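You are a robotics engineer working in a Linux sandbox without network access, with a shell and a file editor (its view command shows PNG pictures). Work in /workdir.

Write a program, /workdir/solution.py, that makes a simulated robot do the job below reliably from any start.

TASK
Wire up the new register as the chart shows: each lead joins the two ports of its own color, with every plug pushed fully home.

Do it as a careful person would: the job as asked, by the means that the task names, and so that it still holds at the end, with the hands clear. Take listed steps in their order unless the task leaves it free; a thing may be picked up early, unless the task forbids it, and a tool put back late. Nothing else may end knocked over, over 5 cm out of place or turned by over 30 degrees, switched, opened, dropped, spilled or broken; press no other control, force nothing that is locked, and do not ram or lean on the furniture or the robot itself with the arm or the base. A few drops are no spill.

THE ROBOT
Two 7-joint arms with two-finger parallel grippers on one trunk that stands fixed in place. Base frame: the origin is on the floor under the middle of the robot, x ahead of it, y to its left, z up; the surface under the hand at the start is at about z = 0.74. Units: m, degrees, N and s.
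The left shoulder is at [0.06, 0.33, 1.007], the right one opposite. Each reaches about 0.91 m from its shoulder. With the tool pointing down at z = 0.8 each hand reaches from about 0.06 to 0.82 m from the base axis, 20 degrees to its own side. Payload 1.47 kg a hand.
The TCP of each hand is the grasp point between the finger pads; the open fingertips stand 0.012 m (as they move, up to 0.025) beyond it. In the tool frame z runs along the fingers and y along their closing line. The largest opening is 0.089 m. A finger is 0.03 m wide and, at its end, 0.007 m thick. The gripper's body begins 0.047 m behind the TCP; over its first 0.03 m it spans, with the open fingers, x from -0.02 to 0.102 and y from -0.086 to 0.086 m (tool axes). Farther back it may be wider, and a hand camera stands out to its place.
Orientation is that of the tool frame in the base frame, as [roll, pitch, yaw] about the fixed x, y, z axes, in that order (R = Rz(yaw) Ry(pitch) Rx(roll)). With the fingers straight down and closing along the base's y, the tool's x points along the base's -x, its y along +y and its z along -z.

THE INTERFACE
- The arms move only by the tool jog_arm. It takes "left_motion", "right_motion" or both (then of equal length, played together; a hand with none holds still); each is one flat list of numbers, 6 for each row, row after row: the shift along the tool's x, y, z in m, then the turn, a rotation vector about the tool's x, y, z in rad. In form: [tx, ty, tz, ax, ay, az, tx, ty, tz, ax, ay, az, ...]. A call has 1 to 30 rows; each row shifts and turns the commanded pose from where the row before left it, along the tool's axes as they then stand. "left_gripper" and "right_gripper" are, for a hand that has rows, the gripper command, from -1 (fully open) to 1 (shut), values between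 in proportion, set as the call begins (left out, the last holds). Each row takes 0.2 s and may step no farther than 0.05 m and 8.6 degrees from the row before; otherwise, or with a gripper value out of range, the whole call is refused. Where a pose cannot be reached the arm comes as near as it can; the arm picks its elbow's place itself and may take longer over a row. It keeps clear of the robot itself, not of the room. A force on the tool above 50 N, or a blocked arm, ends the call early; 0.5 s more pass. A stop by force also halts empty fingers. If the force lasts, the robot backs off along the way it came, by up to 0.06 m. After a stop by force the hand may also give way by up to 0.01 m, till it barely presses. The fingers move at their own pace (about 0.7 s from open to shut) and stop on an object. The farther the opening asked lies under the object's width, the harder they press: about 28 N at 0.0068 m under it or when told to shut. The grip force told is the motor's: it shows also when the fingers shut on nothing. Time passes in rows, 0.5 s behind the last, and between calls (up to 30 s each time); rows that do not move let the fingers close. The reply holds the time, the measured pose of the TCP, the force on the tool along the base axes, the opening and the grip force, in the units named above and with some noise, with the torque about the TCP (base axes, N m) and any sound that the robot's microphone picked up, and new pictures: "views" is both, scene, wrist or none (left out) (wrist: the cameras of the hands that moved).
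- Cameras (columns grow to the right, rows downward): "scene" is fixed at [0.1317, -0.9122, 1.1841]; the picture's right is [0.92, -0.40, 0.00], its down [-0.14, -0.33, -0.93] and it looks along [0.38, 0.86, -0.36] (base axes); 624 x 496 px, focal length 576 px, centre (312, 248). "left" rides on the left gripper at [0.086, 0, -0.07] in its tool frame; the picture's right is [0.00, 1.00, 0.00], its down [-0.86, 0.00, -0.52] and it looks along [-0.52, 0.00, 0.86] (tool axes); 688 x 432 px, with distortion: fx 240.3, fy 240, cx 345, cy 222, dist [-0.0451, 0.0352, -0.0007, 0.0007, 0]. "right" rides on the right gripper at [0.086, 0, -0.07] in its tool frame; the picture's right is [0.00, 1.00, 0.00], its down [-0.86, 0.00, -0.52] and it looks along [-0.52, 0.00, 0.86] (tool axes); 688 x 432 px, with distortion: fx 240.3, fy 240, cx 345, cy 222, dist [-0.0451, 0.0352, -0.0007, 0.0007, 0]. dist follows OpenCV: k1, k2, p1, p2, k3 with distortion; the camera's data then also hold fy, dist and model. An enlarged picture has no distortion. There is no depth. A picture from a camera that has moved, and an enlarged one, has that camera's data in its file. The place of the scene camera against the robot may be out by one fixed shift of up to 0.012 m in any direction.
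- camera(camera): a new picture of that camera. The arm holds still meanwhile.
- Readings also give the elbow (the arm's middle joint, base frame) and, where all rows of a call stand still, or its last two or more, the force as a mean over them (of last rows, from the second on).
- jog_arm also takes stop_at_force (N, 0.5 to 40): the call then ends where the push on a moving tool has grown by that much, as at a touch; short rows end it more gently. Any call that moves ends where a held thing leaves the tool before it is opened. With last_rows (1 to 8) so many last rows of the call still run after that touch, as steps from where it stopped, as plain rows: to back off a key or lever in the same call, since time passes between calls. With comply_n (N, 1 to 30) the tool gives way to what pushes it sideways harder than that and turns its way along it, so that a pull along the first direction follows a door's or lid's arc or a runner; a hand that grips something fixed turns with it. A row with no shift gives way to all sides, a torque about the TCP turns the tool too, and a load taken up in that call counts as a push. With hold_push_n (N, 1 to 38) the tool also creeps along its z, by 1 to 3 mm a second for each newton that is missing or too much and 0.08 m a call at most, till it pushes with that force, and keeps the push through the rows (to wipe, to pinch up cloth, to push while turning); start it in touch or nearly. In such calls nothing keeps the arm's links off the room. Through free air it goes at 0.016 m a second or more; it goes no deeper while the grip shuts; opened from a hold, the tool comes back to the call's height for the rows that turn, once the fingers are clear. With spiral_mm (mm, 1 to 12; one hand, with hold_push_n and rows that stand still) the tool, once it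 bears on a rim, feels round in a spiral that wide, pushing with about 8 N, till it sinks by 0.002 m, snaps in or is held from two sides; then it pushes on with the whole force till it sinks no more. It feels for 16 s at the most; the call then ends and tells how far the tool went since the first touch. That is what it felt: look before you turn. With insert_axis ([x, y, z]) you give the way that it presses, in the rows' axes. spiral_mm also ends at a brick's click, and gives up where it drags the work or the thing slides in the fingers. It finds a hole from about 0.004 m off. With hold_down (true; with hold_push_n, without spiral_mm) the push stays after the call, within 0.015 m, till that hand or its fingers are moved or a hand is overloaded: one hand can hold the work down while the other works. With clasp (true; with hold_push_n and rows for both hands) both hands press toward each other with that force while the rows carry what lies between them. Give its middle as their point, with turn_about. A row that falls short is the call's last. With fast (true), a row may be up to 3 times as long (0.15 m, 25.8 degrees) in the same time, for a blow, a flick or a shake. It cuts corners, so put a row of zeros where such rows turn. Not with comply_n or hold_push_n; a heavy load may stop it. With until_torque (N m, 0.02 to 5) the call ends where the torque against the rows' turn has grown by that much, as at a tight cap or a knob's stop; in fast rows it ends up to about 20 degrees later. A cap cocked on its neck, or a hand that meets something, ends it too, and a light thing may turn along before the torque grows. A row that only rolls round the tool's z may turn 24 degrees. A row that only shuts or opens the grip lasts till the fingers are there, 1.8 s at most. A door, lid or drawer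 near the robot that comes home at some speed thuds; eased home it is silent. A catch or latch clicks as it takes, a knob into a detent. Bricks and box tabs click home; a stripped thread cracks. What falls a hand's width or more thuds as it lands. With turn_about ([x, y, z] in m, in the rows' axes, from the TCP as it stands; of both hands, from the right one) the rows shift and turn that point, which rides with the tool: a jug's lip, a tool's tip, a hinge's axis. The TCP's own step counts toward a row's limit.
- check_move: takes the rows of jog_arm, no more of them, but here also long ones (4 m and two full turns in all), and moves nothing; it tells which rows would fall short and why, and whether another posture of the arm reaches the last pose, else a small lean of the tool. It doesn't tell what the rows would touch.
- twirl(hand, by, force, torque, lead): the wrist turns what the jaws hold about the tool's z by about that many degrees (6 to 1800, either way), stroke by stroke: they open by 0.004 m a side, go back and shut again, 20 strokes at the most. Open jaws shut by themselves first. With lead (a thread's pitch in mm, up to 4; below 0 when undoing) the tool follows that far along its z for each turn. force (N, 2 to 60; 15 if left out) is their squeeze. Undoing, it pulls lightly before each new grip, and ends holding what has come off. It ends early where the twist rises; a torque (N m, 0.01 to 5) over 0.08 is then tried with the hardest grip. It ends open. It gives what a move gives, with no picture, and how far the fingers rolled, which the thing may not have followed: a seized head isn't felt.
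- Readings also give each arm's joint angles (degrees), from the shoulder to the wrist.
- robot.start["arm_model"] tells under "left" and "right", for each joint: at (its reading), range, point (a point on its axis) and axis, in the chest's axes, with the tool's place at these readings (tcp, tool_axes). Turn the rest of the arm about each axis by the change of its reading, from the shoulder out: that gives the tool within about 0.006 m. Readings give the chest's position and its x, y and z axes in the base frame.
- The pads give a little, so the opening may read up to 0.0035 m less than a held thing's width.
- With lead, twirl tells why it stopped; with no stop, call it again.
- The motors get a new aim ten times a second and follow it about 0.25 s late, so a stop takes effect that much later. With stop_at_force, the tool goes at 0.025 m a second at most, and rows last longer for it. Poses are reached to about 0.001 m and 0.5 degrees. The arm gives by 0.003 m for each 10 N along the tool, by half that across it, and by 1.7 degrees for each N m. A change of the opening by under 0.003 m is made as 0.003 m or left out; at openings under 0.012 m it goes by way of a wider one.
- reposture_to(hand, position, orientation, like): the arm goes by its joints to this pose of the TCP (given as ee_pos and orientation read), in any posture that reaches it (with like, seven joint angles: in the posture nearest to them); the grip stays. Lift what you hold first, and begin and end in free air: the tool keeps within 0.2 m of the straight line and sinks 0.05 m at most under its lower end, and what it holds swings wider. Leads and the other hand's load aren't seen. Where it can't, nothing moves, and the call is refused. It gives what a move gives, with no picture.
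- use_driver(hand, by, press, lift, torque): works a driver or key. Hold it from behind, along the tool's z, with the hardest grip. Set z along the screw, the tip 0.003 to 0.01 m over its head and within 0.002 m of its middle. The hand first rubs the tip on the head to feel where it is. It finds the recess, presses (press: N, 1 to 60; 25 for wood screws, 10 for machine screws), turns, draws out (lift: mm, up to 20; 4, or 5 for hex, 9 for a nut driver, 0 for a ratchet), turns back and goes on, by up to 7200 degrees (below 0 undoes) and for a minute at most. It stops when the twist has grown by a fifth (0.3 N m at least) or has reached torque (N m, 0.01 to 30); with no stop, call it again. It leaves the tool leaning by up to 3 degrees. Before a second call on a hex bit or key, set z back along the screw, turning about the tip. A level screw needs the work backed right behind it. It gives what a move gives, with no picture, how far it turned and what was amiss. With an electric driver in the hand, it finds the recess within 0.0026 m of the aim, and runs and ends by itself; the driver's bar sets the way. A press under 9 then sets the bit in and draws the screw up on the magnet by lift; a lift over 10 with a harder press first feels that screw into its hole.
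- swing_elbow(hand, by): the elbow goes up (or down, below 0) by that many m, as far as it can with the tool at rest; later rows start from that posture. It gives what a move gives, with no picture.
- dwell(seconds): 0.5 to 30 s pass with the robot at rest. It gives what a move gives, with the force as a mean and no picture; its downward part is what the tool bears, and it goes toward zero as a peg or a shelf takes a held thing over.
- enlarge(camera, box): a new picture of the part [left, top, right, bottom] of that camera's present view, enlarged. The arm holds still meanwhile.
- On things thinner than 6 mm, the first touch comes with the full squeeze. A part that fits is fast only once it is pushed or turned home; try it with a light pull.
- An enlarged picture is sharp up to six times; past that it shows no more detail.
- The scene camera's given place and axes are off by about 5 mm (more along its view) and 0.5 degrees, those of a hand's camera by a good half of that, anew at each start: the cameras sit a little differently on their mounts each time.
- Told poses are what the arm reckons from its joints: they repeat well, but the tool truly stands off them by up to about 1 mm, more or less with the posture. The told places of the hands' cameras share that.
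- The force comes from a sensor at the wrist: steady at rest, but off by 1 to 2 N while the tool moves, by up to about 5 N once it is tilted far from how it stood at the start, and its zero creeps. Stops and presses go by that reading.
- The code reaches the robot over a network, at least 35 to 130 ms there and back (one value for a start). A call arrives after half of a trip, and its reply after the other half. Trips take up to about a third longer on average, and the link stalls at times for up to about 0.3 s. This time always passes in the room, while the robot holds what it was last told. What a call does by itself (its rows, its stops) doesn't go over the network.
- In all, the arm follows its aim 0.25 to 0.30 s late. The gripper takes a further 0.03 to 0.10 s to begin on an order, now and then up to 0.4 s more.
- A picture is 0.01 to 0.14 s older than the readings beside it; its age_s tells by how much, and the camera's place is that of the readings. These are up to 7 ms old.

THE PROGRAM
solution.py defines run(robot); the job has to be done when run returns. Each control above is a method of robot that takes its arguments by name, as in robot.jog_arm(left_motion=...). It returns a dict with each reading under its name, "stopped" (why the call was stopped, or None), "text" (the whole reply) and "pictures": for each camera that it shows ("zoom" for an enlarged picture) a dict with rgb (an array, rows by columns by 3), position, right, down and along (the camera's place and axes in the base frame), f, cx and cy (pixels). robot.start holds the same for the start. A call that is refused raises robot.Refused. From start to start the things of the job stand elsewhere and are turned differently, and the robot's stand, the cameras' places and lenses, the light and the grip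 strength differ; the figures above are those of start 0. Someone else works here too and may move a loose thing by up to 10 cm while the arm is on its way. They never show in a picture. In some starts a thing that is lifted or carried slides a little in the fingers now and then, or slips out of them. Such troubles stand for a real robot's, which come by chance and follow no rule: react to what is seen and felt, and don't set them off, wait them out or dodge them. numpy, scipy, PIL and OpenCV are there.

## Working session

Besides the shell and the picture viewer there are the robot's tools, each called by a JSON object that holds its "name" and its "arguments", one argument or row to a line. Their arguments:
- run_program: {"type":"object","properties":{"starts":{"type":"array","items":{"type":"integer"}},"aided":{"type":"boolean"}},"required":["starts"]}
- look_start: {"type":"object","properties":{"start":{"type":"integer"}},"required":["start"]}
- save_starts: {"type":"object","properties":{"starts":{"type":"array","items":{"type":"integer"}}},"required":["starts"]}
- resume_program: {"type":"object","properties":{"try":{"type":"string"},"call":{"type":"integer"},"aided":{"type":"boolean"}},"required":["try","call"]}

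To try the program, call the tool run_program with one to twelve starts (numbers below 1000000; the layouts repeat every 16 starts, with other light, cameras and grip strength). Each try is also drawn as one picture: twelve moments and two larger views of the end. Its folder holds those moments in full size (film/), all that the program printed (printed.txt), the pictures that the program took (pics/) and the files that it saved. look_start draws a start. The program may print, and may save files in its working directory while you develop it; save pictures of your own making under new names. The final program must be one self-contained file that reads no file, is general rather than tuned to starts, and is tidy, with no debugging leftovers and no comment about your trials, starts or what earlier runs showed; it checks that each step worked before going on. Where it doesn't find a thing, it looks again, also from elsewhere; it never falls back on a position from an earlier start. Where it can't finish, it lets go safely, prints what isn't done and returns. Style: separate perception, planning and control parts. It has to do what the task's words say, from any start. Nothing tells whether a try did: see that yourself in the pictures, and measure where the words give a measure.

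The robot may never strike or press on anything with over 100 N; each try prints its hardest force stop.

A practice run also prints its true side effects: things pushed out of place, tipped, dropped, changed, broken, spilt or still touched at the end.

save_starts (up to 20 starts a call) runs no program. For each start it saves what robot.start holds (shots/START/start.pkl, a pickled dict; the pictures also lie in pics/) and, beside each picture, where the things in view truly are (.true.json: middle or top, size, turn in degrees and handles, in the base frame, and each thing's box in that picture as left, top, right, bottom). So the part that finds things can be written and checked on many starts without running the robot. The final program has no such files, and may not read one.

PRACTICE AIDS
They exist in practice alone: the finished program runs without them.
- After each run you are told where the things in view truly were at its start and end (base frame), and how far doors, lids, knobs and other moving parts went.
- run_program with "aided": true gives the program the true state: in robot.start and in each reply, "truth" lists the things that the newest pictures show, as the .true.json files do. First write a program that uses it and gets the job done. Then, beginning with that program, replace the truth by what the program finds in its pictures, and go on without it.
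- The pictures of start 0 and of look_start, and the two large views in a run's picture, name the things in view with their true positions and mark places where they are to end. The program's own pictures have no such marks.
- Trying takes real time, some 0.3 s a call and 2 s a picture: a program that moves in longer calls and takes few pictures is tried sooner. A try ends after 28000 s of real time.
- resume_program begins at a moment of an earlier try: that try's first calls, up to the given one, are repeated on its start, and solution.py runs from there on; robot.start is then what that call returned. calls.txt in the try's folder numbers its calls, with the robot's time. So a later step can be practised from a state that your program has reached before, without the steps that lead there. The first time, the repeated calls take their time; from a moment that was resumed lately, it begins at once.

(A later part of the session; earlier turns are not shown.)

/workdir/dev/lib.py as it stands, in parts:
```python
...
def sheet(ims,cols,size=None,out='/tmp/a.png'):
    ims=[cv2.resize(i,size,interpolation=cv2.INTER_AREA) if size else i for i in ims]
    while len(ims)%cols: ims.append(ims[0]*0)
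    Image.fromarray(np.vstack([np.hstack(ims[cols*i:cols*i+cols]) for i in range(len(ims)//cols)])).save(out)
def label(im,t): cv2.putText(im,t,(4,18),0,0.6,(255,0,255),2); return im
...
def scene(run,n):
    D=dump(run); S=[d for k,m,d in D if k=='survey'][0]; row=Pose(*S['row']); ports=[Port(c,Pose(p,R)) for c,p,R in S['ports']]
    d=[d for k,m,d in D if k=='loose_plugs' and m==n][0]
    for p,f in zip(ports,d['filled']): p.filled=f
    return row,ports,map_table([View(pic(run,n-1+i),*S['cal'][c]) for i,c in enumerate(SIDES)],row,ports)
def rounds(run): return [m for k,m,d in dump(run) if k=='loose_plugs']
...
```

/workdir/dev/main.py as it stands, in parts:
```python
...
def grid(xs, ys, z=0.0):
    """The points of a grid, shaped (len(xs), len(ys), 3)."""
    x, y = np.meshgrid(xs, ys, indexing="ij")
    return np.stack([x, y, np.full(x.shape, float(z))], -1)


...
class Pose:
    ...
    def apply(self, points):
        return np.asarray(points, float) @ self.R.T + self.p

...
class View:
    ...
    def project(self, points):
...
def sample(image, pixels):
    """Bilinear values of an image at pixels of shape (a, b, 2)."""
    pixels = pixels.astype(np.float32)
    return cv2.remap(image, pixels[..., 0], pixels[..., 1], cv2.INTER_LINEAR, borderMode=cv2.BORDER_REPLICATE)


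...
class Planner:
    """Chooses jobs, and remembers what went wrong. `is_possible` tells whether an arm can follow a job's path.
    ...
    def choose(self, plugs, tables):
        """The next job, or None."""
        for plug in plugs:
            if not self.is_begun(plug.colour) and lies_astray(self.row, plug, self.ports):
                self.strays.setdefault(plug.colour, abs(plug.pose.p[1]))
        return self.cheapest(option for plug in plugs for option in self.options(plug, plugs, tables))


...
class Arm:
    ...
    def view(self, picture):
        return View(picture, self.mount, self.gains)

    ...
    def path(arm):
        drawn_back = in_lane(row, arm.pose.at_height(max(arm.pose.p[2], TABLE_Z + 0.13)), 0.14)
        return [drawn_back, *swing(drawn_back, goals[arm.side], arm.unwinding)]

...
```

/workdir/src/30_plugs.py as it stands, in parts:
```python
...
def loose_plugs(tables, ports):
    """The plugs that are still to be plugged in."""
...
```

```bash
cd /workdir; cat src/30_plugs.py; ls runs/032_start65 runs/032_start76; tail -5 runs/032_start65/log.txt | cut -c1-250; tail -5 runs/032_start76/log.txt | cut -c1-250
```

```text
# ----------------------------------------------------------------------------
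# Perception: plugs and cables
# ----------------------------------------------------------------------------

def body_corners(section, inset=0.0):
    halves = np.array([HALF_BODY, section[0] / 2, section[1] / 2]) - inset
    return np.array(list(itertools.product((-1, 1), repeat=3))) * halves


def body_outline(view, pose, section):
    """The silhouette of a plug's rounded body from this view, but for where its collar hides it."""
    corners = body_corners(section, BODY_ROUNDING)
    hull = corners[cv2.convexHull(view.project(pose.apply(corners)).astype(np.float32), returnPoints=False).ravel()]
    sides = list(zip(hull, np.roll(hull, -1, axis=0)))
    outline = Outline([(start, end, (0, 0, 0)) for start, end in sides], BODY_ROUNDING, spacing=0.0007)
    behind = np.linspace(-HALF_BODY, -HALF_BODY - 2 * COLLAR, 30)[:, None] * X
    collar = view.project(pose.apply(behind))
    distance = np.linalg.norm(outline.pixels(view, pose)[0][:, None] - collar, axis=2).min(1)
    return outline.part(distance > 0.0043 * view.focal[0] / view.depth(pose.p))


class TableMap:
    """One view laid out on the table, a millimetre a cell, with the places of each colour."""

    CELL = 0.001
    LEVEL = 0.005
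    OVERHANG = 0.045

    def __init__(self, view, row, ports):
        self.view = view
        depth, half_length = TABLE_DEPTH + self.OVERHANG, TABLE_HALF_LENGTH - 0.005
        self.frame = row @ Pose(np.array([-depth, -half_length, self.LEVEL]))
        cells = grid(np.arange(0, depth, self.CELL), np.arange(0, 2 * half_length, self.CELL))
        pixels = view.project(self.frame.apply(cells))
        rgb = sample(view.rgb, pixels)
        brightness = rgb.mean(2)
        self.seen = view.shows(pixels)
        self.grey = np.median(brightness[self.seen]) if self.seen.any() else 1.0
        self.seen &= rgb.max(2) > 0.45 * self.grey
        plain = self.seen & (np.ptp(rgb, axis=2) < 0.2 * brightness)
        filled = np.where(plain, np.maximum(brightness, 0.85 * self.grey), self.grey)
        grey = cv2.medianBlur(np.clip(filled, 1, 255).astype(np.uint8), 61).astype(np.float32)
        self.masks = {colour: mask * self.seen for colour, mask in colour_masks(rgb, grey).items()}
        self.masks["white"][:round(self.OVERHANG / self.CELL) + 2] = 0  # the floor
        self.masks["white"][-14:] = 0  # the devices' shiny feet
        self.range = np.linalg.norm(self.frame.apply(cells) - view.origin, axis=2) + ~self.seen
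        self.row, self.seated = row, [port for port in ports if port.filled]
        self.loose = np.ones(self.seen.shape, bool)
        for port in self.seated:
            self.loose &= ~self.body_mask(port.seat, (FLAT.width, SQUARE.height), 0.005)

    def clutter(self):
        return np.max(list(self.masks.values()), axis=0)

    def bodies(self):
        """The places of all that is much thicker than a cable."""
        return cv2.morphologyEx(self.clutter, cv2.MORPH_OPEN, cv2.getStructuringElement(cv2.MORPH_ELLIPSE, (11, 11)))

    def others(self):
        """For each colour, the places of all the others."""
        return {colour: np.max([self.masks[name] for name in SHAPES if name != colour], axis=0) for colour in SHAPES}

    def cells(self, points):
        """The map's (column, row) where the view shows these points."""
        rays = points - self.view.origin
        reach = (self.frame.p[2] - self.view.origin[2]) / rays[..., 2:]
        return self.frame.local(self.view.origin + reach * rays)[..., 1::-1] / self.CELL

    def body_mask(self, pose, section, margin):
        """The cells that a plug's body, grown by a margin, covers in the view."""
        corners = self.cells(pose.apply(body_corners(section, -margin))).round().astype(np.int32)
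        return cv2.fillConvexPoly(np.zeros(self.seen.shape, np.uint8), cv2.convexHull(corners), 1) > 0

    def at(self, layer, points):
        cells = self.cells(points)
        return ndimage.map_coordinates(layer, [cells[..., 1], cells[..., 0]], order=0)

    def share(self, layer, points):
        return np.mean(self.at(layer, points) > 0.5)

    def is_at_seated_plug(self, points):
        places = [port.pose.local(points) for port in self.seated]
        return any(np.any((place[..., 0] > -2 * HALF_BODY - COLLAR) & (np.abs(place[..., 1]) < 0.011)) for place in places)

    def overhung(self, points, colour):
        """The share of these points that other leads pass over, on their way down from their ports."""
        depth = -self.row.local(points)[..., :1]
        raised = points * (1, 1, 0) + (PORT_Z - (PORT_Z - TABLE_Z) * ramp(depth, 0.04, 0.14)) * Z
        layers = [self.at(self.masks[port.colour], raised) for port in self.seated if port.colour != colour]
        return np.mean((np.max(layers, axis=0) > 0.5) & (depth[..., 0] < 0.125)) if layers else 0.0

    def place_of(self, cell):
        return self.frame.apply(np.r_[cell, 0] * self.CELL)


def map_table(views, row, ports):
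    """The maps of two views, each filled in where the other one sees much better."""
    tables = [TableMap(view, row, ports) for view in views]
    for table, other in zip(tables, tables[::-1]):
        for colour, mask in table.masks.items():
            np.copyto(mask, other.masks[colour], where=other.range < table.range - 0.12)
    return tables


def nearest_table(tables, point):
    return min(tables, key=lambda table: np.linalg.norm(table.view.origin - point))


def plug_template(width, heading):
    """Weights for a plug's own colour, 2 mm a cell: for it on the body and the tail, against it all round."""
    cells = Pose(np.zeros(3), turn("z", heading)).local(grid(*[(np.arange(86) - 42.5) * TableMap.CELL] * 2))
    along, across = cells[..., 0], np.abs(cells[..., 1])
    body = (np.abs(along) < HALF_BODY - 0.001) & (across < width / 2 - 0.001)
    tail = (along < -HALF_BODY - 0.003) & (along > -0.040) & (across < 0.0022)
    nose = (along > HALF_BODY + 0.006) & (along < 0.040) & (across < 0.004)
    flank = (np.abs(along) < HALF_BODY + 0.012) & (across > width / 2 + 0.002) & (across < width / 2 + 0.008)
    shoulder = (np.abs(np.abs(along) - HALF_BODY - 0.007) < 0.004) & (across > 0.005) & (across < width / 2 + 0.002)
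    inside = body / body.sum() + 0.5 * tail / tail.sum()
    outside = 0.4 * nose / nose.sum() + 0.6 * flank / flank.sum() + 0.5 * shoulder / shoulder.sum()
    return 4 * halved(inside), 4 * halved(outside)


def halved(layer):
    return cv2.resize(layer.astype(np.float32), None, fx=0.5, fy=0.5, interpolation=cv2.INTER_AREA)


HEADINGS = np.arange(0, 360, 8)
TEMPLATES = {shape: [plug_template(shape.width, heading) for heading in HEADINGS] for shape in (FLAT, SQUARE, BARREL)}


def match_plug(table, colour, own, allowed, cell):
    """The score and the pose of the best fit of a plug near this cell of the map."""
    search, reach = 16, 16 + 43
    window = tuple(slice(index, index + 2 * reach) for index in cell)
    own, allowed = (halved(np.pad(layer, reach)[window]) for layer in (own, allowed))
    scores = np.array([cv2.matchTemplate(allowed, inside, cv2.TM_CCORR) - cv2.matchTemplate(own, outside, cv2.TM_CCORR)
                       for inside, outside in TEMPLATES[SHAPES[colour]]])
    k, *shift = np.unravel_index(np.argmax(scores), scores.shape)
    return scores.max(), Pose(table.place_of(cell + 2 * np.array(shift) - search - 0.5), table.frame.turned(HEADINGS[k]).R)


def plug_candidates(table, colour):
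    """Scores and rough poses of what looks like a loose plug of this colour, even if a cable crosses it."""
    own = table.masks[colour] * table.loose
    allowed = np.maximum(own, 0.6 * table.others[colour])
    thick = cv2.GaussianBlur(own, (0, 0), 4.0)
    peaks = np.argwhere((thick == cv2.dilate(thick, np.ones((21, 21)))) & (thick > 0.62) & table.seen)
    peaks = sorted(peaks, key=lambda cell: -thick[tuple(cell)])
    spots = [cell for k, cell in enumerate(peaks) if all(np.linalg.norm(cell - other) > 8 for other in peaks[:k])]
    return [match_plug(table, colour, own, allowed, cell) for cell in spots[:10]]


def refine_plug(table, colour, rough):
    """Fits the body's silhouette, lying flat and lying on its side. Returns the better plug, or None."""
    view, shade = table.view, colour_shade(table.view, colour)
    scale = view.focal[0] / view.depth(rough.p)
    fits = []
    for on_side in (False,) if SHAPES[colour].is_round else (False, True):
        section = Plug(colour, rough, on_side).section
        rest = rough.at_height(TABLE_Z + section[1] / 2)
        rest = Pose(view.on_plane(view.project(rough.p), rest.p, Z)[0], rough.R)

        def place(values):
            return rest @ Pose(np.r_[values[:2], 0], turn("z", values[2]))

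        outline = body_outline(view, rest, section)
        reaches = np.maximum(np.array([0.004, 0.002, 0.001]) * scale, 2)
        values, _ = fit_outline(view, shade, outline, place, (0.004, 0.004, 8), reaches)
        offsets, _ = edge_offsets(shade, *outline.pixels(view, place(values)), reaches[1])
        misfit = np.mean(np.minimum(np.abs(offsets) / scale, 0.002)) + 0.0002 * on_side
        fits.append((misfit, Plug(colour, place(values), on_side, table)))
    misfit, plug = min(fits, key=lambda fit: fit[0])
    return plug if misfit < 0.0014 and plug.pose.gap_to(rough)[0] < 0.015 else None


def find_plugs(tables, colour, wanted):
    """At most so many loose plugs of one colour: the surest ones, each from the nearest view."""
    sightings = [(score - np.linalg.norm(pose.p - table.view.origin), pose, table)
                 for table in tables for score, pose in plug_candidates(table, colour) if score > 1.02]
    plugs = []
    for _, pose, table in sorted(sightings, key=lambda sighting: -sighting[0]):
        if len(plugs) < wanted and all(lie_apart(pose, table, plug) for plug in plugs):
            plug = refine_plug(table, colour, pose)
            if plug:
                plug.cable = trace_cable(table, colour, plug.pose.ahead(-HALF_BODY - COLLAR))
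                plugs.append(plug)
    return plugs


def lie_apart(pose, table, plug):
    """Whether a sighting is another plug than this one. Two views put the same plug a little apart."""
    along, across, _ = np.abs(plug.pose.local(pose.p))
    return along > 0.024 or across > (0.011 if table is plug.table else 0.016)


CABLE_STEP = 0.006


def trace_cable(table, colour, start):
    """Follows a cable backward from a pose on it, also under other cables. Points are CABLE_STEP apart."""
    allowed = np.maximum(table.masks[colour], 0.4 * table.others[colour])
    points, heading = [start.at_height(TABLE_Z + CABLE / 2).p], start.yaw + 180
    bends, last_seen = np.arange(-40, 41, 4), 1
    while len(points) < min(LEAD_LENGTH / CABLE_STEP, last_seen + 8):
        angles = np.radians(heading + bends)
        ways = np.c_[np.cos(angles), np.sin(angles), np.zeros(len(angles))]
        probes = points[-1] + ways[:, None] * np.linspace(0.003, 0.014, 8)[:, None]
        scores = table.at(allowed, probes).mean(1)
        best = np.argmax(ndimage.gaussian_filter1d(scores, 1.2) - 0.15 * (bends / 40) ** 2)
        if scores[best] < 0.25:
            break
        heading += bends[best]
        points.append(points[-1] + CABLE_STEP * ways[best])
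        if table.at(table.masks[colour], points[-1][None])[0] > 0.3:
            last_seen = len(points)
    return centred(table, colour, np.array(points[:last_seen]))


def centred(table, colour, cable):
    """The traced points, each moved across to the cable's middle."""
    if len(cable) < 3:
        return cable
    normals = np.cross(Z, np.gradient(cable, axis=0))
    normals /= np.linalg.norm(normals, axis=1, keepdims=True)
    offsets = np.linspace(-0.006, 0.006, 13)
    weights = table.at(table.masks[colour], cable[:, None] + normals[:, None] * offsets[:, None])
    return cable + normals * (weights @ offsets / (weights.sum(1) + 0.5))[:, None]


def sag(cable, index, span):
    """From a point of a cable to the middle of the chord that reaches so many points to either side."""
    return (cable[index - span] + cable[index + span]) / 2 - cable[index]


def bend_index(cable):
    """Where a traced cable bends most about its middle; if no bend shows, where its middle would be."""
    sags = {index: np.linalg.norm(sag(cable, index, 5)) for index in range(26, min(len(cable) - 5, 52))}
    return max((index for index in sags if sags[index] > 0.009), key=sags.get, default=40)


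def bend_of(plug):
    """The bend of a plug's lead, or the nearest point to it that shows."""
    return plug.cable[min(bend_index(plug.cable), len(plug.cable) - 1)]


def covered_length(plug):
    """How much of a plug's cable lies under other leads."""
    steps = np.arange(0, len(plug.cable) - 1, 0.125)
    points = np.stack([np.interp(steps, np.arange(len(plug.cable)), column) for column in plug.cable.T], 1)
    table = plug.table
    is_covered = table.at(table.others[plug.colour], points) > table.at(table.masks[plug.colour], points) + 0.3
    return is_covered.sum() * CABLE_STEP / 8


@functools.lru_cache(2)
def surroundings(plug):
    """Maps of the other leads, and of all leads but for the plug itself. Its shiny tip is not taken for the white one."""
    table = plug.table
    body, tip = (table.body_mask(plug.pose.ahead(shift), plug.section, 0.002) for shift in (0, SHAPES[plug.colour].tip))
    foreign = np.where(tip & (table.masks["white"] > 0.3), 0, table.others[plug.colour])
    return foreign, np.where(body | tip, foreign, table.clutter)


def cable_pose(cable, index):
    """The pose on a traced cable at one of its points, heading for its first."""
    return Pose(cable[index], turn("z", azimuth(cable[max(index - 2, 0)] - cable[index + 2])))


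def cable_through(table, colour, place):
    """The pose on a straight piece of cable that runs through this place, or None."""
    piece = grid(np.linspace(-0.015, 0.015, 16), (-0.0012, 0, 0.0012))
    poses = [Pose(place, turn("z", degrees)) for degrees in range(0, 180, 4)]
    scores = table.at(table.masks[colour], np.array([pose.apply(piece) for pose in poses])).mean((1, 2))
    return poses[np.argmax(scores)] if scores.max() > 0.6 else None


def piece_shift(table, colour, piece):
    """The least shift, if possible across it, that puts these points of a cable onto it in this map; or None."""
    shifts = grid(*[np.arange(-0.03, 0.0301, 0.001)] * 2).reshape(-1, 3)
    matches = table.at(cv2.GaussianBlur(table.masks[colour], (0, 0), 1.5), shifts[:, None] + piece).mean(1)
    best = np.argmax(matches - 6 * np.linalg.norm(shifts, axis=1) - 15 * np.abs(shifts @ unit(piece[-1] - piece[0])))
    return shifts[best] if matches[best] > 0.4 else None


def hidden_plugs(tables, colour, known):
    """Plugs at those ends of the longest piece of a lead's cable that lie at none of the known points."""
    traces = [(np.zeros((0, 3)), None)]
    for table in tables:
        cells = np.argwhere(ndimage.binary_erosion(table.masks[colour] * table.loose > 0.6))
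        for cell in cells[::len(cells) // 5 + 1]:
            seed = cable_through(table, colour, table.place_of(cell))
            if seed:
                halves = trace_cable(table, colour, seed), trace_cable(table, colour, seed.turned(180))
                traces.append((np.vstack([halves[0][::-1], halves[1][1:]]), table))
    cable, table = max(traces, key=lambda trace: len(trace[0]))
    ends = [Plug(colour, cable_pose(way, 4).ahead(0.026), False, table, way[4:], True)
            for way in (cable, cable[::-1]) if len(cable) > 15]
    gaps = [min((np.linalg.norm((end.pose.p - point)[:2]) for point in known), default=1) for end in ends]
    return [ends[k] for k in np.argsort(gaps)[::-1] if gaps[k] > 0.04]


def loose_plugs(tables, ports):
    """The plugs that are still to be plugged in."""
    plugs = []
    for colour in SHAPES:
        own = [port for port in ports if port.colour == colour]
        wanted = sum(not port.filled for port in own)
        found = find_plugs(tables, colour, wanted) if wanted else []
        if wanted and not found:
            found = hidden_plugs(tables, colour, [port.seat.p for port in own if port.filled])[:wanted]
        plugs += found
    return plugs


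def holds_plug(tables, port):
    """Whether the nearest view shows a plug of the port's colour in it."""
    table = nearest_table(tables, port.pose.p)
    back = grid(np.linspace(-0.013, -0.003, 6), np.linspace(-0.003, 0.003, 4), SHAPES[port.colour].height / 2)
    rgb = sample(table.view.rgb, table.view.project(port.seat.apply(back)))
    return colour_masks(rgb, table.grey)[port.colour].mean() > 0.3


def measure_held_plug(view, colour, expected):
    """The pose of the plug between the fingers, which may have slid from the expected one; or None."""
    shape, shade = SHAPES[colour], colour_shade(view, colour)

    def place(values):
        along, across, widening, lengthening = values
        return expected @ Pose(np.array([along, across, 0]), np.diag([1 + lengthening, 1 + widening, 1]))

    outline, ends = (body_outline(view, expected, (shape.width, shape.height)) for _ in range(2))
    ends.part(np.abs(ends.tangents[:, 1]) > 0.7)
    ends.part(np.abs(ends.points[:, 1]) > 0.003)
    trials = [(along, 0, 0, 0) for along in np.arange(-0.009, 0.0091, 0.0005)]
    start = best_placement(view, shade, ends, place, trials, 3)
    values, found = fit_outline(view, shade, outline, place, (0.004, 0.0005, 0.05, 0.01), (4, 3, 2), start)
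    return place(values * (1, 1, 0, 0)) if found.mean() > 0.4 else None
runs/032_start65:
dump.pkl
log.txt
pics
printed.txt
solution.py

runs/032_start76:
dump.pkl
log.txt
pics
printed.txt
solution.py
   #250 t473.0 jog9 L [374.1, -24.3, 766.6] [-179.9, 0.0, -49.0] F[0.7, 0.0, 0.3] w2.8 q[4.0, 28.0, 44.0, 126.0, -33.0, 37.0, 23.0] {'stop_at_force': 6.0}  
   #251 t474.4 jog2 L [374.2, -24.3, 766.6] [-179.9, 0.0, -49.0] F[0.6, 0.2, 0.5] w28.0 q[4.0, 28.0, 44.0, 126.0, -33.0, 37.0, 23.0] {'left_gripper': 0.371}  
   #252 t476.4 jog1 L [374.2, -23.9, 801.6] [-179.9, 0.0, -49.0] F[0.5, 0.3, 0.2] w28.0 {'stop_at_force': 12.0}  
   #253 t486.1 jog6 L [375.4, -23.8, 1020.6] [-179.9, 0.0, -49.0] F[0.5, 0.1, 0.1] w28.0 q[-12.0, -2.0, 60.0, 109.0, 1.0, 72.0, -2.0] {'stop_at_force': 4.0}  
do_job: OK (0.5s)
loose_plugs: red[274.0, -9.0]h-92 green[433.0, 67.0]h71 orange[509.0, -177.0]h12 yellow[303.0, -169.0]h104 white[322.0, -24.0]h-98 filled o11 y11 g11 w11 r11 b11 b11 (1.6s)
   #244 check every row is in reach 1.8s
choose_job: right orange[509.0, -177.0]h12 body[504.0, -178.0] t5 e0 c0.00 -> Insertion [535.0, -167.0]h0 turns 192 -12 cost 0.19 (0.7s)
   #245 t460.8 jog29 L [320.4, 500.1, 1006.8] [179.8, -0.2, 0.1] F[-0.3, 0.2, -0.2] w88.8 q[-40.0, -33.0, 5.0, 140.0, 3.0, 73.0, -36.0] R [500.8, -176.8, 831.7] [179.9, 4.9, -167.8] F[-0.6, 0.4, -0.5] w26.4 q[34.0, 9.0, -15.0, 133.0, 3.0, 34.0, -175.
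   #246 enlarge {'camera': 'right', 'box': [250, 91, 432, 294]} [(433, 688, 3)]
```

```bash
cd /workdir; cat dev/debug.py; cat dev/ov.py dev/rd.py; cat dev/lib.py
```

```text
# ======================= DEBUG WRAPPER (development only) =======================
import pickle, time, traceback
def LOG(*a):
    with open('log.txt', 'a') as f: print(*a, file=f)
def _r(v, n=1, k=1): return np.round(np.asarray(v, float) * k, n).tolist()
def _ps(p): return 'None' if p is None else f"{_r(p.p, 1, 1000)} {_r(Rotation.from_matrix(p.R).as_euler('xyz', degrees=True))}"
class _Robot:
    def __init__(s, r): s.r, s.start, s.Refused, s.n, s.clock = r, r.start, r.Refused, 0, 0
    def __getattr__(s, name):
        def call(**kw):
            t0 = time.time()
            try: out = getattr(s.r, name)(**kw)
            except s.r.Refused as e:
                LOG('   REFUSED', name, e); raise
            s.n += 1; s.clock = out.get('clock', s.clock); s.truth = out.get('truth')
            opts = {k: (round(v, 3) if isinstance(v, float) else v) for k, v in kw.items() if 'motion' not in k}
            if name == 'check_move': LOG(f'   #{s.n} check', out['text'][:170].replace('\n', ' | '), f'{time.time()-t0:.1f}s')
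            elif name in ('camera', 'enlarge'): LOG(f'   #{s.n} {name}', opts, [p['rgb'].shape for p in out['pictures'].values()])
            else:
                sides = [c for c in SIDES if c + '_motion' in kw or kw.get('hand') == c] or list(SIDES)
                rows = len(kw.get(sides[0] + '_motion', [])) // 6
                LOG(f'   #{s.n} t{s.clock} {name[:3]}{rows}', *(f"{c[0].upper()} {_r(out[c+'_ee_pos'],1,1000)} {_r(out[c+'_orientation'])} F{_r(out[c+'_wrist_force'])} w{out[c+'_gripper_width']*1000:.1f}" + (f" q{_r(out[c+'_joint angles'],0)}" if rows != 1 else '') for c in sides), opts or '', out.get('heard', ''), out['stopped'] or '')
            return out
        return call
_DUMP = []
def _trace(name, show, dump=None):
    f = globals()[name]
    def g(*a, **k):
        t0 = time.process_time()
        try: out = f(*a, **k)
        except Setback as e:
            LOG(f'{name}: SETBACK {e}'); raise
        LOG(f'{name}:', show(out, *a), f'({time.process_time()-t0:.1f}s)')
        if dump: _DUMP.append(('easy' if name == 'look_over_table' else name, _R.n, dump(out, *a))); pickle.dump(_DUMP, open('dump.pkl', 'wb'))
        return out
    globals()[name] = g
def _pp(p): return (p.pose.p, p.pose.R)
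def _pl(p): return f"{p.colour}{_r(p.pose.p[:2],0,1000)}h{p.pose.yaw:.0f}{'SIDE' if p.on_side else ''}{'HIDDEN' if p.is_hidden else ''}"
def _job(j): return 'None' if j is None else f"{j.side} {_pl(j.plug)} {'CABLE' if j.grip.is_on_cable else 'body'}{_r(j.grip.spot.p[:2],0,1000)} t{j.grip.tilt:.0f}{' rev' if j.grip.is_reversed else ''} e{j.grip.entry*1000:.0f} c{j.grip.cost:.2f} -> {type(j).__name__} {_r(j.target.p[:2],0,1000)}h{j.target.yaw:.0f} turns {j.reaching_turn:.0f} {j.carrying_turn:.0f} cost {j.cost:.2f}"
_trace('camera_mount', lambda o, *a: (_r(o[0][:3], 1, 1000), _r(o[0][3], 2), _r(o[1], 2)))
_trace('survey', lambda o, a: None if o is None else (_ps(o[1]), [(p.colour, _r(p.pose.p[:2], 1, 1000)) for p in o[0]]),
       lambda o, a: dict(row=(o[1].p, o[1].R), ports=[(p.colour, *_pp(p)) for p in o[0]], cal={c: (m.mount, m.gains) for c, m in a.arm.items()}))
_trace('loose_plugs', lambda o, t, ports: ' '.join(map(_pl, o)) + ' filled ' + ' '.join(f'{p.colour[0]}{int(p.filled)}{int(holds_plug(t, p))}' for p in ports if p.filled or holds_plug(t, p)),
       lambda o, t, ports: dict(filled=[p.filled for p in ports], plugs=[(p.colour, *_pp(p), p.on_side, p.cable) for p in o]))
choose_job = Planner.choose; _trace('choose_job', lambda o, *a: _job(o)); Planner.choose = choose_job
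_trace('look_at_grip', lambda o, arm, row, ports, j: _pl(o.plug) + f' obs {obstruction(o.plug, o.grip):.2f} moved ' + _ps(j.grip.spot.inverse() @ o.grip.spot))
_trace('take_hold', lambda o, arm, j: f'entry {j.grip.entry*1000:.0f} w {arm.width} z {arm.pose.p[2]} ' + _ps(o))
_trace('measure_held_plug', lambda o, v, c, e: _ps(o and e.inverse() @ o), lambda o, v, c, e: dict(colour=c, expected=(e.p, e.R), out=o and (o.p, o.R)))
_trace('measure_port', lambda o, v, p, g: _ps(o and p.pose.inverse() @ o) + ' at ' + _ps(o), lambda o, v, p, g: dict(colour=p.colour, port=_pp(p), out=o and (o.p, o.R)))
_trace('push_home', lambda o, arm, port, held, *a: f'{o} {port.colour} tip {_r(tip_in_port(arm, port, held)[0], 1, 1000)}')
_trace('look_over_table', lambda o, *a: '', lambda o, arms, *a: {c: m.easy_posture for c, m in arms.arm.items()})
_trace('do_job', lambda o, *a: 'OK')
_run = run
def run(robot):
    global _R
    _R = _Robot(robot)
    try: _run(_R)
    except Exception:
        LOG(traceback.format_exc()); print(traceback.format_exc()[-600:])
    print('clock', _R.clock, 'calls', _R.n)
_take_hold = take_hold
def take_hold(arm, job):
    held = _take_hold(arm, job)
    if isinstance(job, Insertion) and COLLECT:
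        e = arm.pose @ held
        arm.enlarged(e.apply(body_corners((0.024, 0.02), -0.016)))
        T = [t for t in (_R.truth or []) if 'plug' in t['name'] and job.plug.colour in t['name']]
        T = sorted(T, key=lambda t: np.linalg.norm(np.array(t['centre']) - e.p))[:1]
        LOG('held_truth:', [(t['centre'], t['tilt'], t['foot_top_z']) for t in T])
        _DUMP.append(('held_check', _R.n, dict(side=arm.side, colour=job.plug.colour, expected=(e.p, e.R), truth=T)))
    return held
COLLECT = True
import sys; sys.path.insert(0,'/workdir/dev')
from lib import *
ims=[]
for a in sys.argv[3:]:
    run,*sl=a.split(':'); o=overviews(run,float(sys.argv[2]))
    ims+=o[int(sl[0]):int(sl[1])] if sl else o
sheet(ims,int(sys.argv[1]))
import sys,re
for a in sys.argv[1:]:
    run,i,*n=a.split(':'); b=open(f'/workdir/runs/{run.replace("_","_start")}/log.txt').read().split('choose_job:')[1:][int(i)]
    L=[re.sub(r" q\[.*?\]|\{.*?\}|\(\d+\.\ds\)| t\d+\.\d","",l).strip()[:135] for l in b.split('look_over_table')[0].split('do_job')[0].split('\n') if ' enlarge' not in l and 'jog1 ' not in l]
    print('==',a); print('\n'.join(L[:int(n[0]) if n else 99]))
import glob, pickle, json, time, sys, types
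_src=''.join(open(f).read() for f in sorted(glob.glob('/workdir/src/*.py')))
open('/workdir/dev/main.py','w').write(_src)
sys.path.insert(0,'/workdir/dev')
from main import *
import main
from PIL import Image
def toolpose(st,side): return Pose(np.array(st[side+'_ee_pos']),Rotation.from_euler('xyz',st[side+'_orientation'],degrees=True).as_matrix())
def loadpic(run,name):
    p=json.load(open(f'{run}/pics/{name}.json'))
    p={k:(np.array(v) if isinstance(v,list) else v) for k,v in p.items()}
    p['rgb']=np.array(Image.open(f'{run}/pics/{name}.png').convert('RGB'))
    return p
def mapimage(tables):
    ims=[]
    for t in tables:
        cells=grid(*[np.arange(n)*t.CELL for n in t.seen.shape])
        P=t.frame.apply(cells); ims.append((sample(t.view.rgb,t.view.project(P)),np.linalg.norm(P-t.view.origin,axis=2)+10*~t.view.shows(t.view.project(P)),t.masks['white']))
    k=np.argmin([i[1] for i in ims],0)
    im=np.choose(k[...,None],[i[0] for i in ims]); w=np.choose(k,[i[2] for i in ims])
    im=np.clip(im*130/np.median(im),0,255); im[w>0.5]=(255,255,255)
    return np.ascontiguousarray(im.astype('u1'))
def drawplugs(im,t,plugs):
    for p in plugs:
        c=lambda P:(t.frame.local(P)[...,1::-1]/t.CELL).round().astype(np.int32)
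        w=p.section[0]/2
        cv2.polylines(im,[c(p.pose.apply([[-.016,-w,0],[.016,-w,0],[.028,0,0],[.016,w,0],[-.016,w,0]]))],True,(0,255,255) if p.on_side else (255,0,255),1)
        if p.cable is not None:
            for q in c(p.cable): cv2.circle(im,tuple(q),1,(0,0,0),-1)
    return im
import re, os
def picnames(run):
    """my call number -> picture name"""
    ns=[int(m.group(1)) for m in re.finditer(r'#(\d+) (camera|enlarge)',open(f'/workdir/runs/{run}/log.txt').read())]
    fs=sorted((os.path.basename(f)[:-4] for f in glob.glob(f'/workdir/runs/{run}/pics/*.png') if not os.path.basename(f).startswith('000')),key=lambda n:int(n.split('_')[0]))
    return dict(zip(ns,fs))
def pic(run,n): return loadpic(f'/workdir/runs/{run}',picnames(run)[n])
def dump(run):
    D=pickle.load(open(f'/workdir/runs/{run}/dump.pkl','rb'))
    for k,n,d in D:
        if k=='survey': d['cal']={c:(np.r_[m,0][:4],g) for c,(m,g) in d['cal'].items()}
    return D
def sheet(ims,cols,size=None,out='/tmp/a.png'):
    ims=[cv2.resize(i,size,interpolation=cv2.INTER_AREA) if size else i for i in ims]
    while len(ims)%cols: ims.append(ims[0]*0)
    Image.fromarray(np.vstack([np.hstack(ims[cols*i:cols*i+cols]) for i in range(len(ims)//cols)])).save(out)
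def label(im,t): cv2.putText(im,t,(4,18),0,0.6,(255,0,255),2); return im
def overviews(run,scale=0.6):
    D=dump(run); S=[d for k,n,d in D if k=='survey'][0]; row=Pose(*S['row']); ports=[Port(c,Pose(p,R)) for c,p,R in S['ports']]
    ims=[]
    for k,n,d in D:
        if k=='loose_plugs':
            T=[TableMap(View(pic(run,n-1+i),*S['cal'][c]),row,ports) for i,c in enumerate(SIDES)]
            pl=[Plug(c,Pose(p,R),o,cable=cb) for c,p,R,o,cb in d['plugs']]
            im=np.ascontiguousarray(drawplugs(mapimage(T),T[0],pl)[::-1,::-1])
            ims.append(label(cv2.resize(im,None,fx=scale,fy=scale,interpolation=cv2.INTER_AREA),f'{run} #{n}'))
    return ims
def scene(run,n):
    D=dump(run); S=[d for k,m,d in D if k=='survey'][0]; row=Pose(*S['row']); ports=[Port(c,Pose(p,R)) for c,p,R in S['ports']]
    d=[d for k,m,d in D if k=='loose_plugs' and m==n][0]
    for p,f in zip(ports,d['filled']): p.filled=f
    return row,ports,map_table([View(pic(run,n-1+i),*S['cal'][c]) for i,c in enumerate(SIDES)],row,ports)
def rounds(run): return [m for k,m,d in dump(run) if k=='loose_plugs']
def pl(p): return f"{p.colour}{(p.pose.p[:2]*1000).round().astype(int).tolist()}h{p.pose.yaw:.0f}{'SIDE'*p.on_side}{'HIDDEN'*p.is_hidden}"
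def jb(j): return 'None' if j is None else f"{j.side} {pl(j.plug)} {'CABLE' if j.grip.is_on_cable else 'body'}{(j.grip.spot.p[:2]*1000).round()} t{j.grip.tilt:.0f}{' rev'*j.grip.is_reversed} e{j.grip.entry*1000:.0f} c{j.grip.cost:.2f} -> {type(j).__name__} {(j.target.p[:2]*1000).round()}h{j.target.yaw:.0f} turns {j.reaching_turn:.0f} {j.carrying_turn:.0f} cost {j.cost:.2f}"
```

```bash
cd /workdir; free -m; cat /sys/fs/cgroup/memory.max /sys/fs/cgroup/memory.peak /sys/fs/cgroup/memory.events 2>/dev/null; dmesg 2>/dev/null | tail -5; cat runs/032_start65/printed.txt | tail -5;  cat runs/032_start76/printed.txt | tail -5; ls -la --time-style=full-iso runs/032_start65 runs/032_start76 runs/032_start64 | cut -c24-; df -h /workdir | tail -1; du -sh runs
```

```text
               total        used        free      shared  buff/cache   available
Mem:            3984         328        3625          13         254        3656
Swap:              0           0           0
green lead: the fingers did not get a clean hold; looking again.
blue lead: the fingers did not get a clean hold; looking again.
blue lead: the plug did not go in; looking again.


ent    4096 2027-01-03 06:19:53.224349211 +0000 .
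ent    4096 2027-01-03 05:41:38.848452249 +0000 ..
ent    9752 1970-01-01 00:00:00.000000000 +0000 calls.txt
ent  202496 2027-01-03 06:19:37.541024639 +0000 dump.pkl
ent    4096 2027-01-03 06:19:53.168349214 +0000 film
ent 1430931 1970-01-01 00:00:00.000000000 +0000 film.png
ent   72290 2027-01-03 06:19:37.536349916 +0000 log.txt
ent    4096 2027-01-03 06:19:36.972349941 +0000 pics
ent     279 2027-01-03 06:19:37.544349916 +0000 printed.txt
ent   94111 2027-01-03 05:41:22.783575557 +0000 solution.py



ent   4096 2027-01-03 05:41:36.384452360 +0000 .
ent   4096 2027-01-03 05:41:38.848452249 +0000 ..
ent  20480 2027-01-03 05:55:52.420413916 +0000 .link
ent 186432 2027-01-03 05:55:04.175273443 +0000 dump.pkl
ent  40095 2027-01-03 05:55:53.868413851 +0000 log.txt
ent   4096 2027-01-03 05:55:10.301245166 +0000 pics
ent    179 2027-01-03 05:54:56.679144818 +0000 printed.txt
ent  94111 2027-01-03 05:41:22.684770457 +0000 solution.py



ent   4096 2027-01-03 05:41:40.992452153 +0000 .
ent   4096 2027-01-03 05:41:38.848452249 +0000 ..
ent  16384 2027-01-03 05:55:52.756413901 +0000 .link
ent 140454 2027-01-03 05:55:42.652414355 +0000 dump.pkl
ent  36023 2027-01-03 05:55:56.932413714 +0000 log.txt
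ent   4096 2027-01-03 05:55:52.092413931 +0000 pics
ent      0 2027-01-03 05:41:25.997596128 +0000 printed.txt
ent  94111 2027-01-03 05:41:25.716647916 +0000 solution.py
/dev/vda        252G  2.2G   79G   3% /
641M	runs
```

```bash
cd /workdir; cat > /tmp/mem.py <<'E'
import sys,resource; sys.path.insert(0,'/workdir/dev')
from lib import *
print('base',resource.getrusage(0).ru_maxrss/1024)
run='032_start64'
for n in rounds(run)[:3]:
    row,ports,T=scene(run,n); P=Planner(row,ports,lambda j:True); t=time.time()
    pl_=loose_plugs(T,ports); j=P.choose(pl_,T)
    print(resource.getrusage(0).ru_maxrss/1024, {k:v.dtype.name for k,v in T[0].masks.items()}, T[0].range.dtype)
E
python /tmp/mem.py; uptime; ps aux --sort=-rss | head -5 | cut -c1-200; python dev/ov.py 3 0.45 032_start75:4:19
```

```text
base 84.25
191.34375 {'red': 'float32', 'orange': 'float32', 'yellow': 'float32', 'green': 'float32', 'blue': 'float32', 'white': 'float32'} float64
268.9765625 {'red': 'float32', 'orange': 'float32', 'yellow': 'float32', 'green': 'float32', 'blue': 'float32', 'white': 'float32'} float64
276.01953125 {'red': 'float32', 'orange': 'float32', 'yellow': 'float32', 'green': 'float32', 'blue': 'float32', 'white': 'float32'} float64
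 06:20:47 up 50 min,  0 users,  load average: 0.26, 1.95, 6.78
USER       PID %CPU %MEM    VSZ   RSS TTY      STAT START   TIME COMMAND
root         1  1.3  0.3  65552 13196 ?        S<Ll 05:30   0:39 /process_api --firecracker-init --addr 0.0.0.0:2024 --max-ws-buffer-size 32768 --block-local-connections --log-vsock-port 5002 --contro
agent    32083  0.0  0.1   7112  4232 ?        R    06:20   0:00 ps aux --sort=-rss
agent    32085  0.0  0.0   7696  3320 ?        S    06:20   0:00 cut -c1-200
```

View /tmp/a.png

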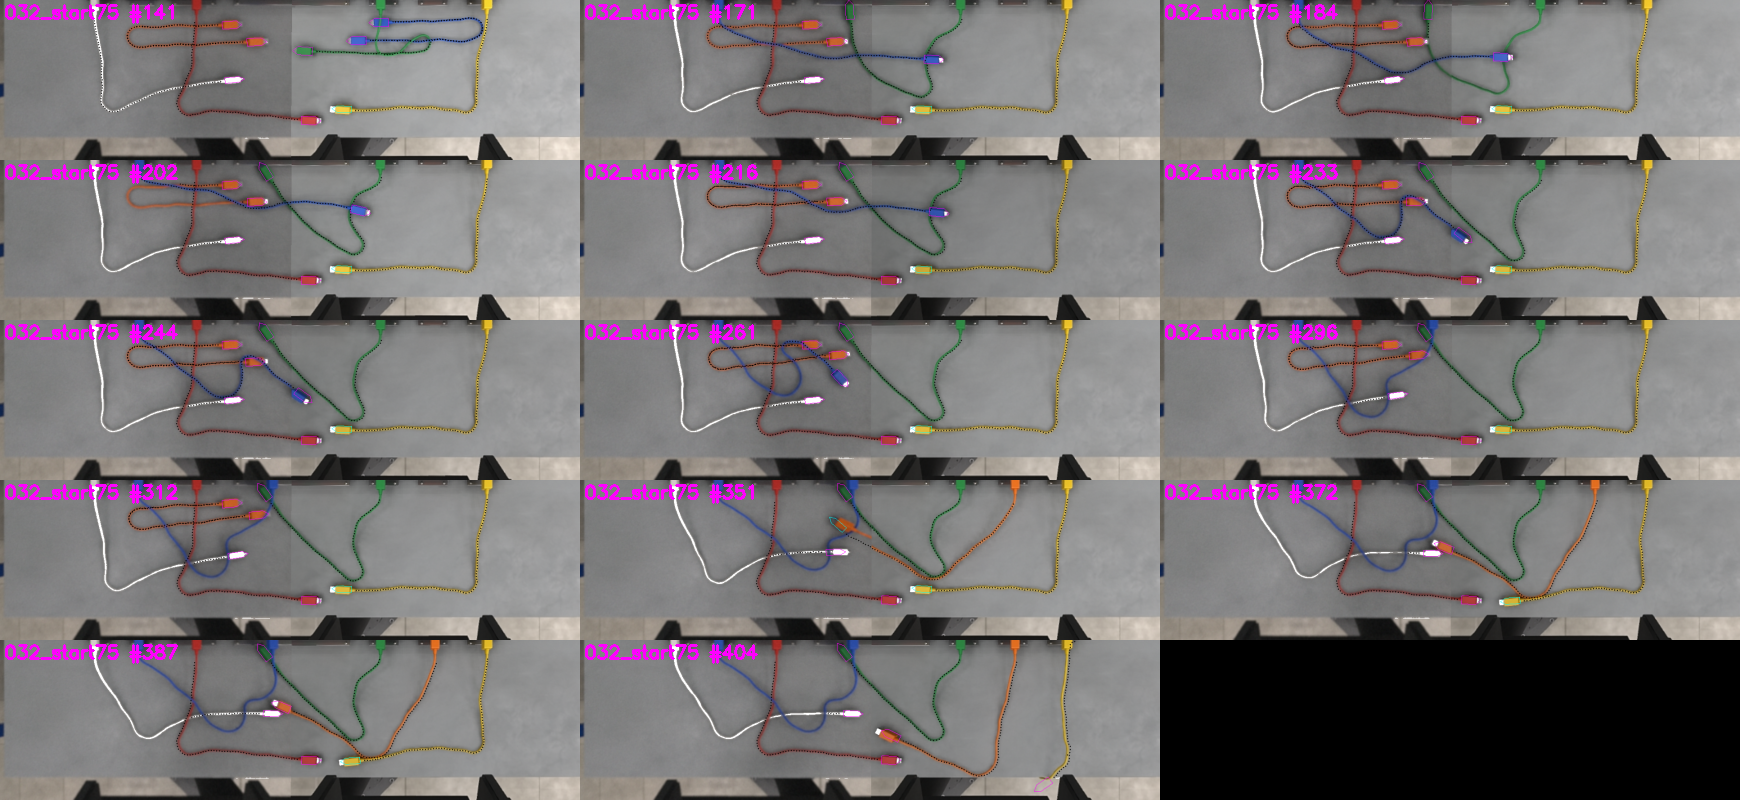

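```bash
cd /workdir; python dev/ov.py 3 0.45 032_start75:0:1 032_start75:3:5 032_start77:0:1 032_start77:3:5 032_start65:0:1 032_start65:4:6 032_start68:0:1 032_start68:4:6 032_start72:0:1 032_start72:3:5 032_start76:0:1 032_start76:3:5
```

```text
(no output)
```

View /tmp/a.png

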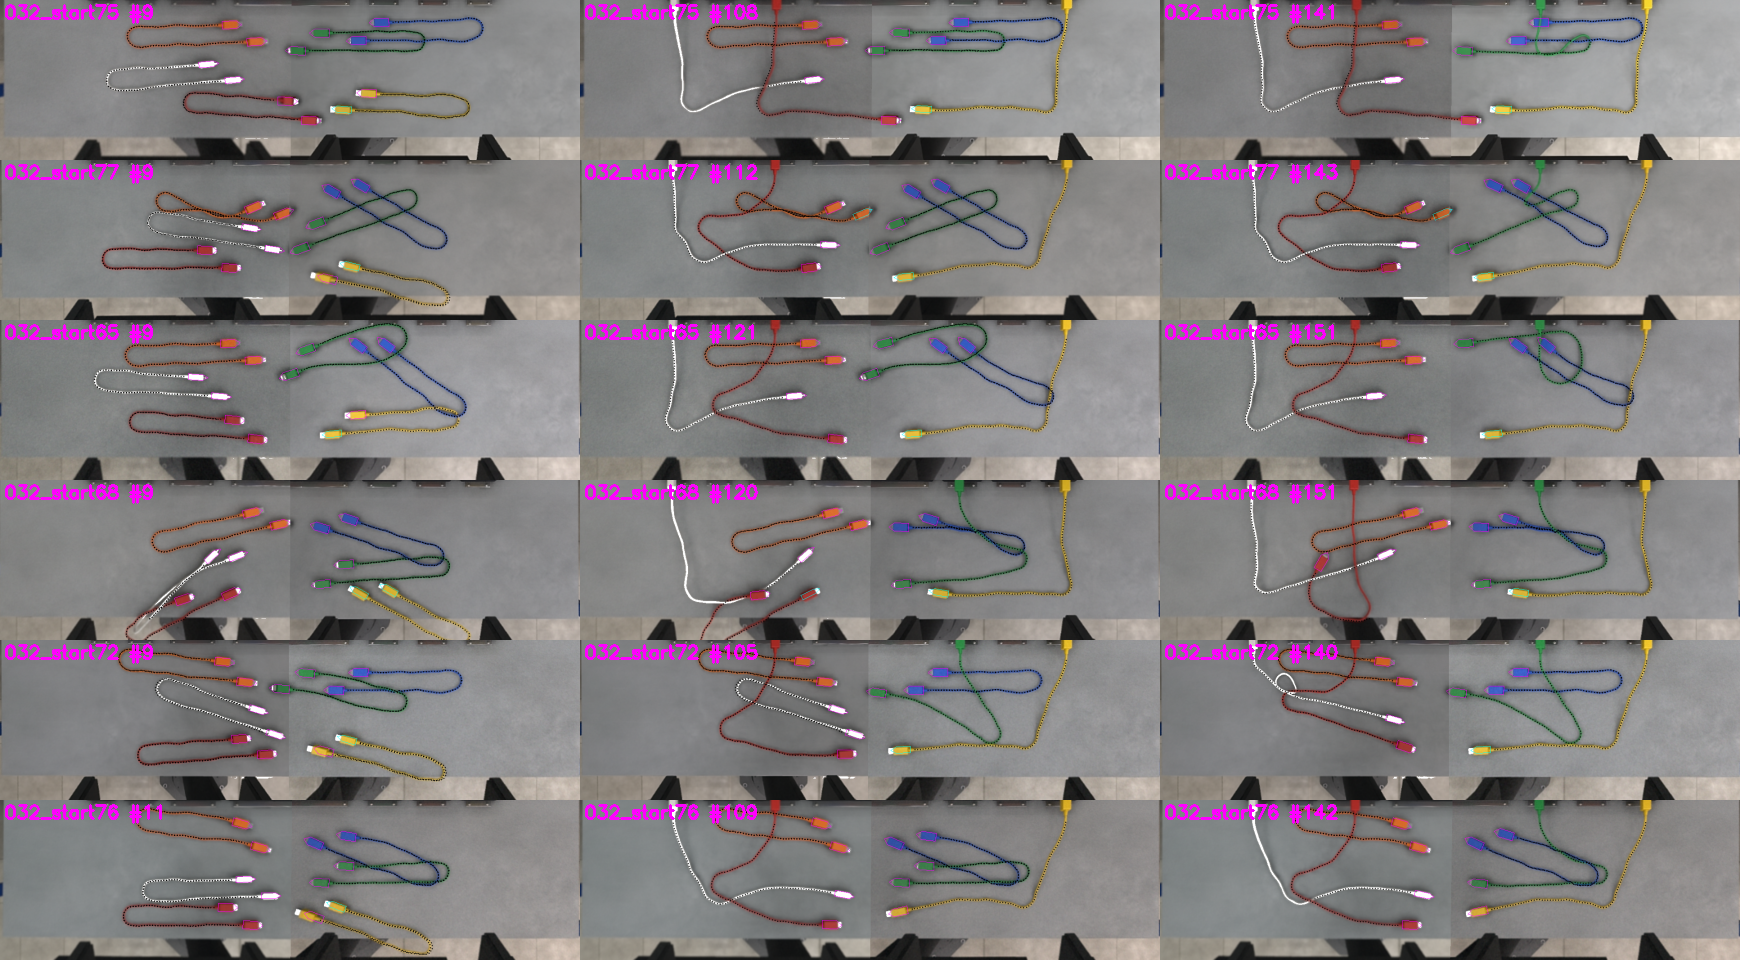

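```bash
cd /workdir; cat > /tmp/c1.py <<'E'
import sys; sys.path.insert(0,'/workdir/dev')
from lib import *
ims=[]
for s,side in [(75,1),(77,1),(65,1),(68,1),(72,1),(76,1),(64,1),(67,0),(73,0),(77,0),(68,0),(71,0)]:
    run=f'032_start{s}'; row,ports,T=scene(run,rounds(run)[0]); t=T[side]
    ys=np.arange(0.40,-0.04,-0.0007) if side==0 else np.arange(0.02,-0.42,-0.0007)
    P=row.apply(grid(np.arange(0,-0.31,-0.0007),ys,0.003))
    im=sample(t.view.rgb,t.view.project(P)); im=np.clip(im*140/np.median(im),0,255).astype('u1')
    ims.append(label(np.ascontiguousarray(im[:,:625]),str(s)))
sheet(ims,3)
E
python /tmp/c1.py
```

```text
(no output)
```

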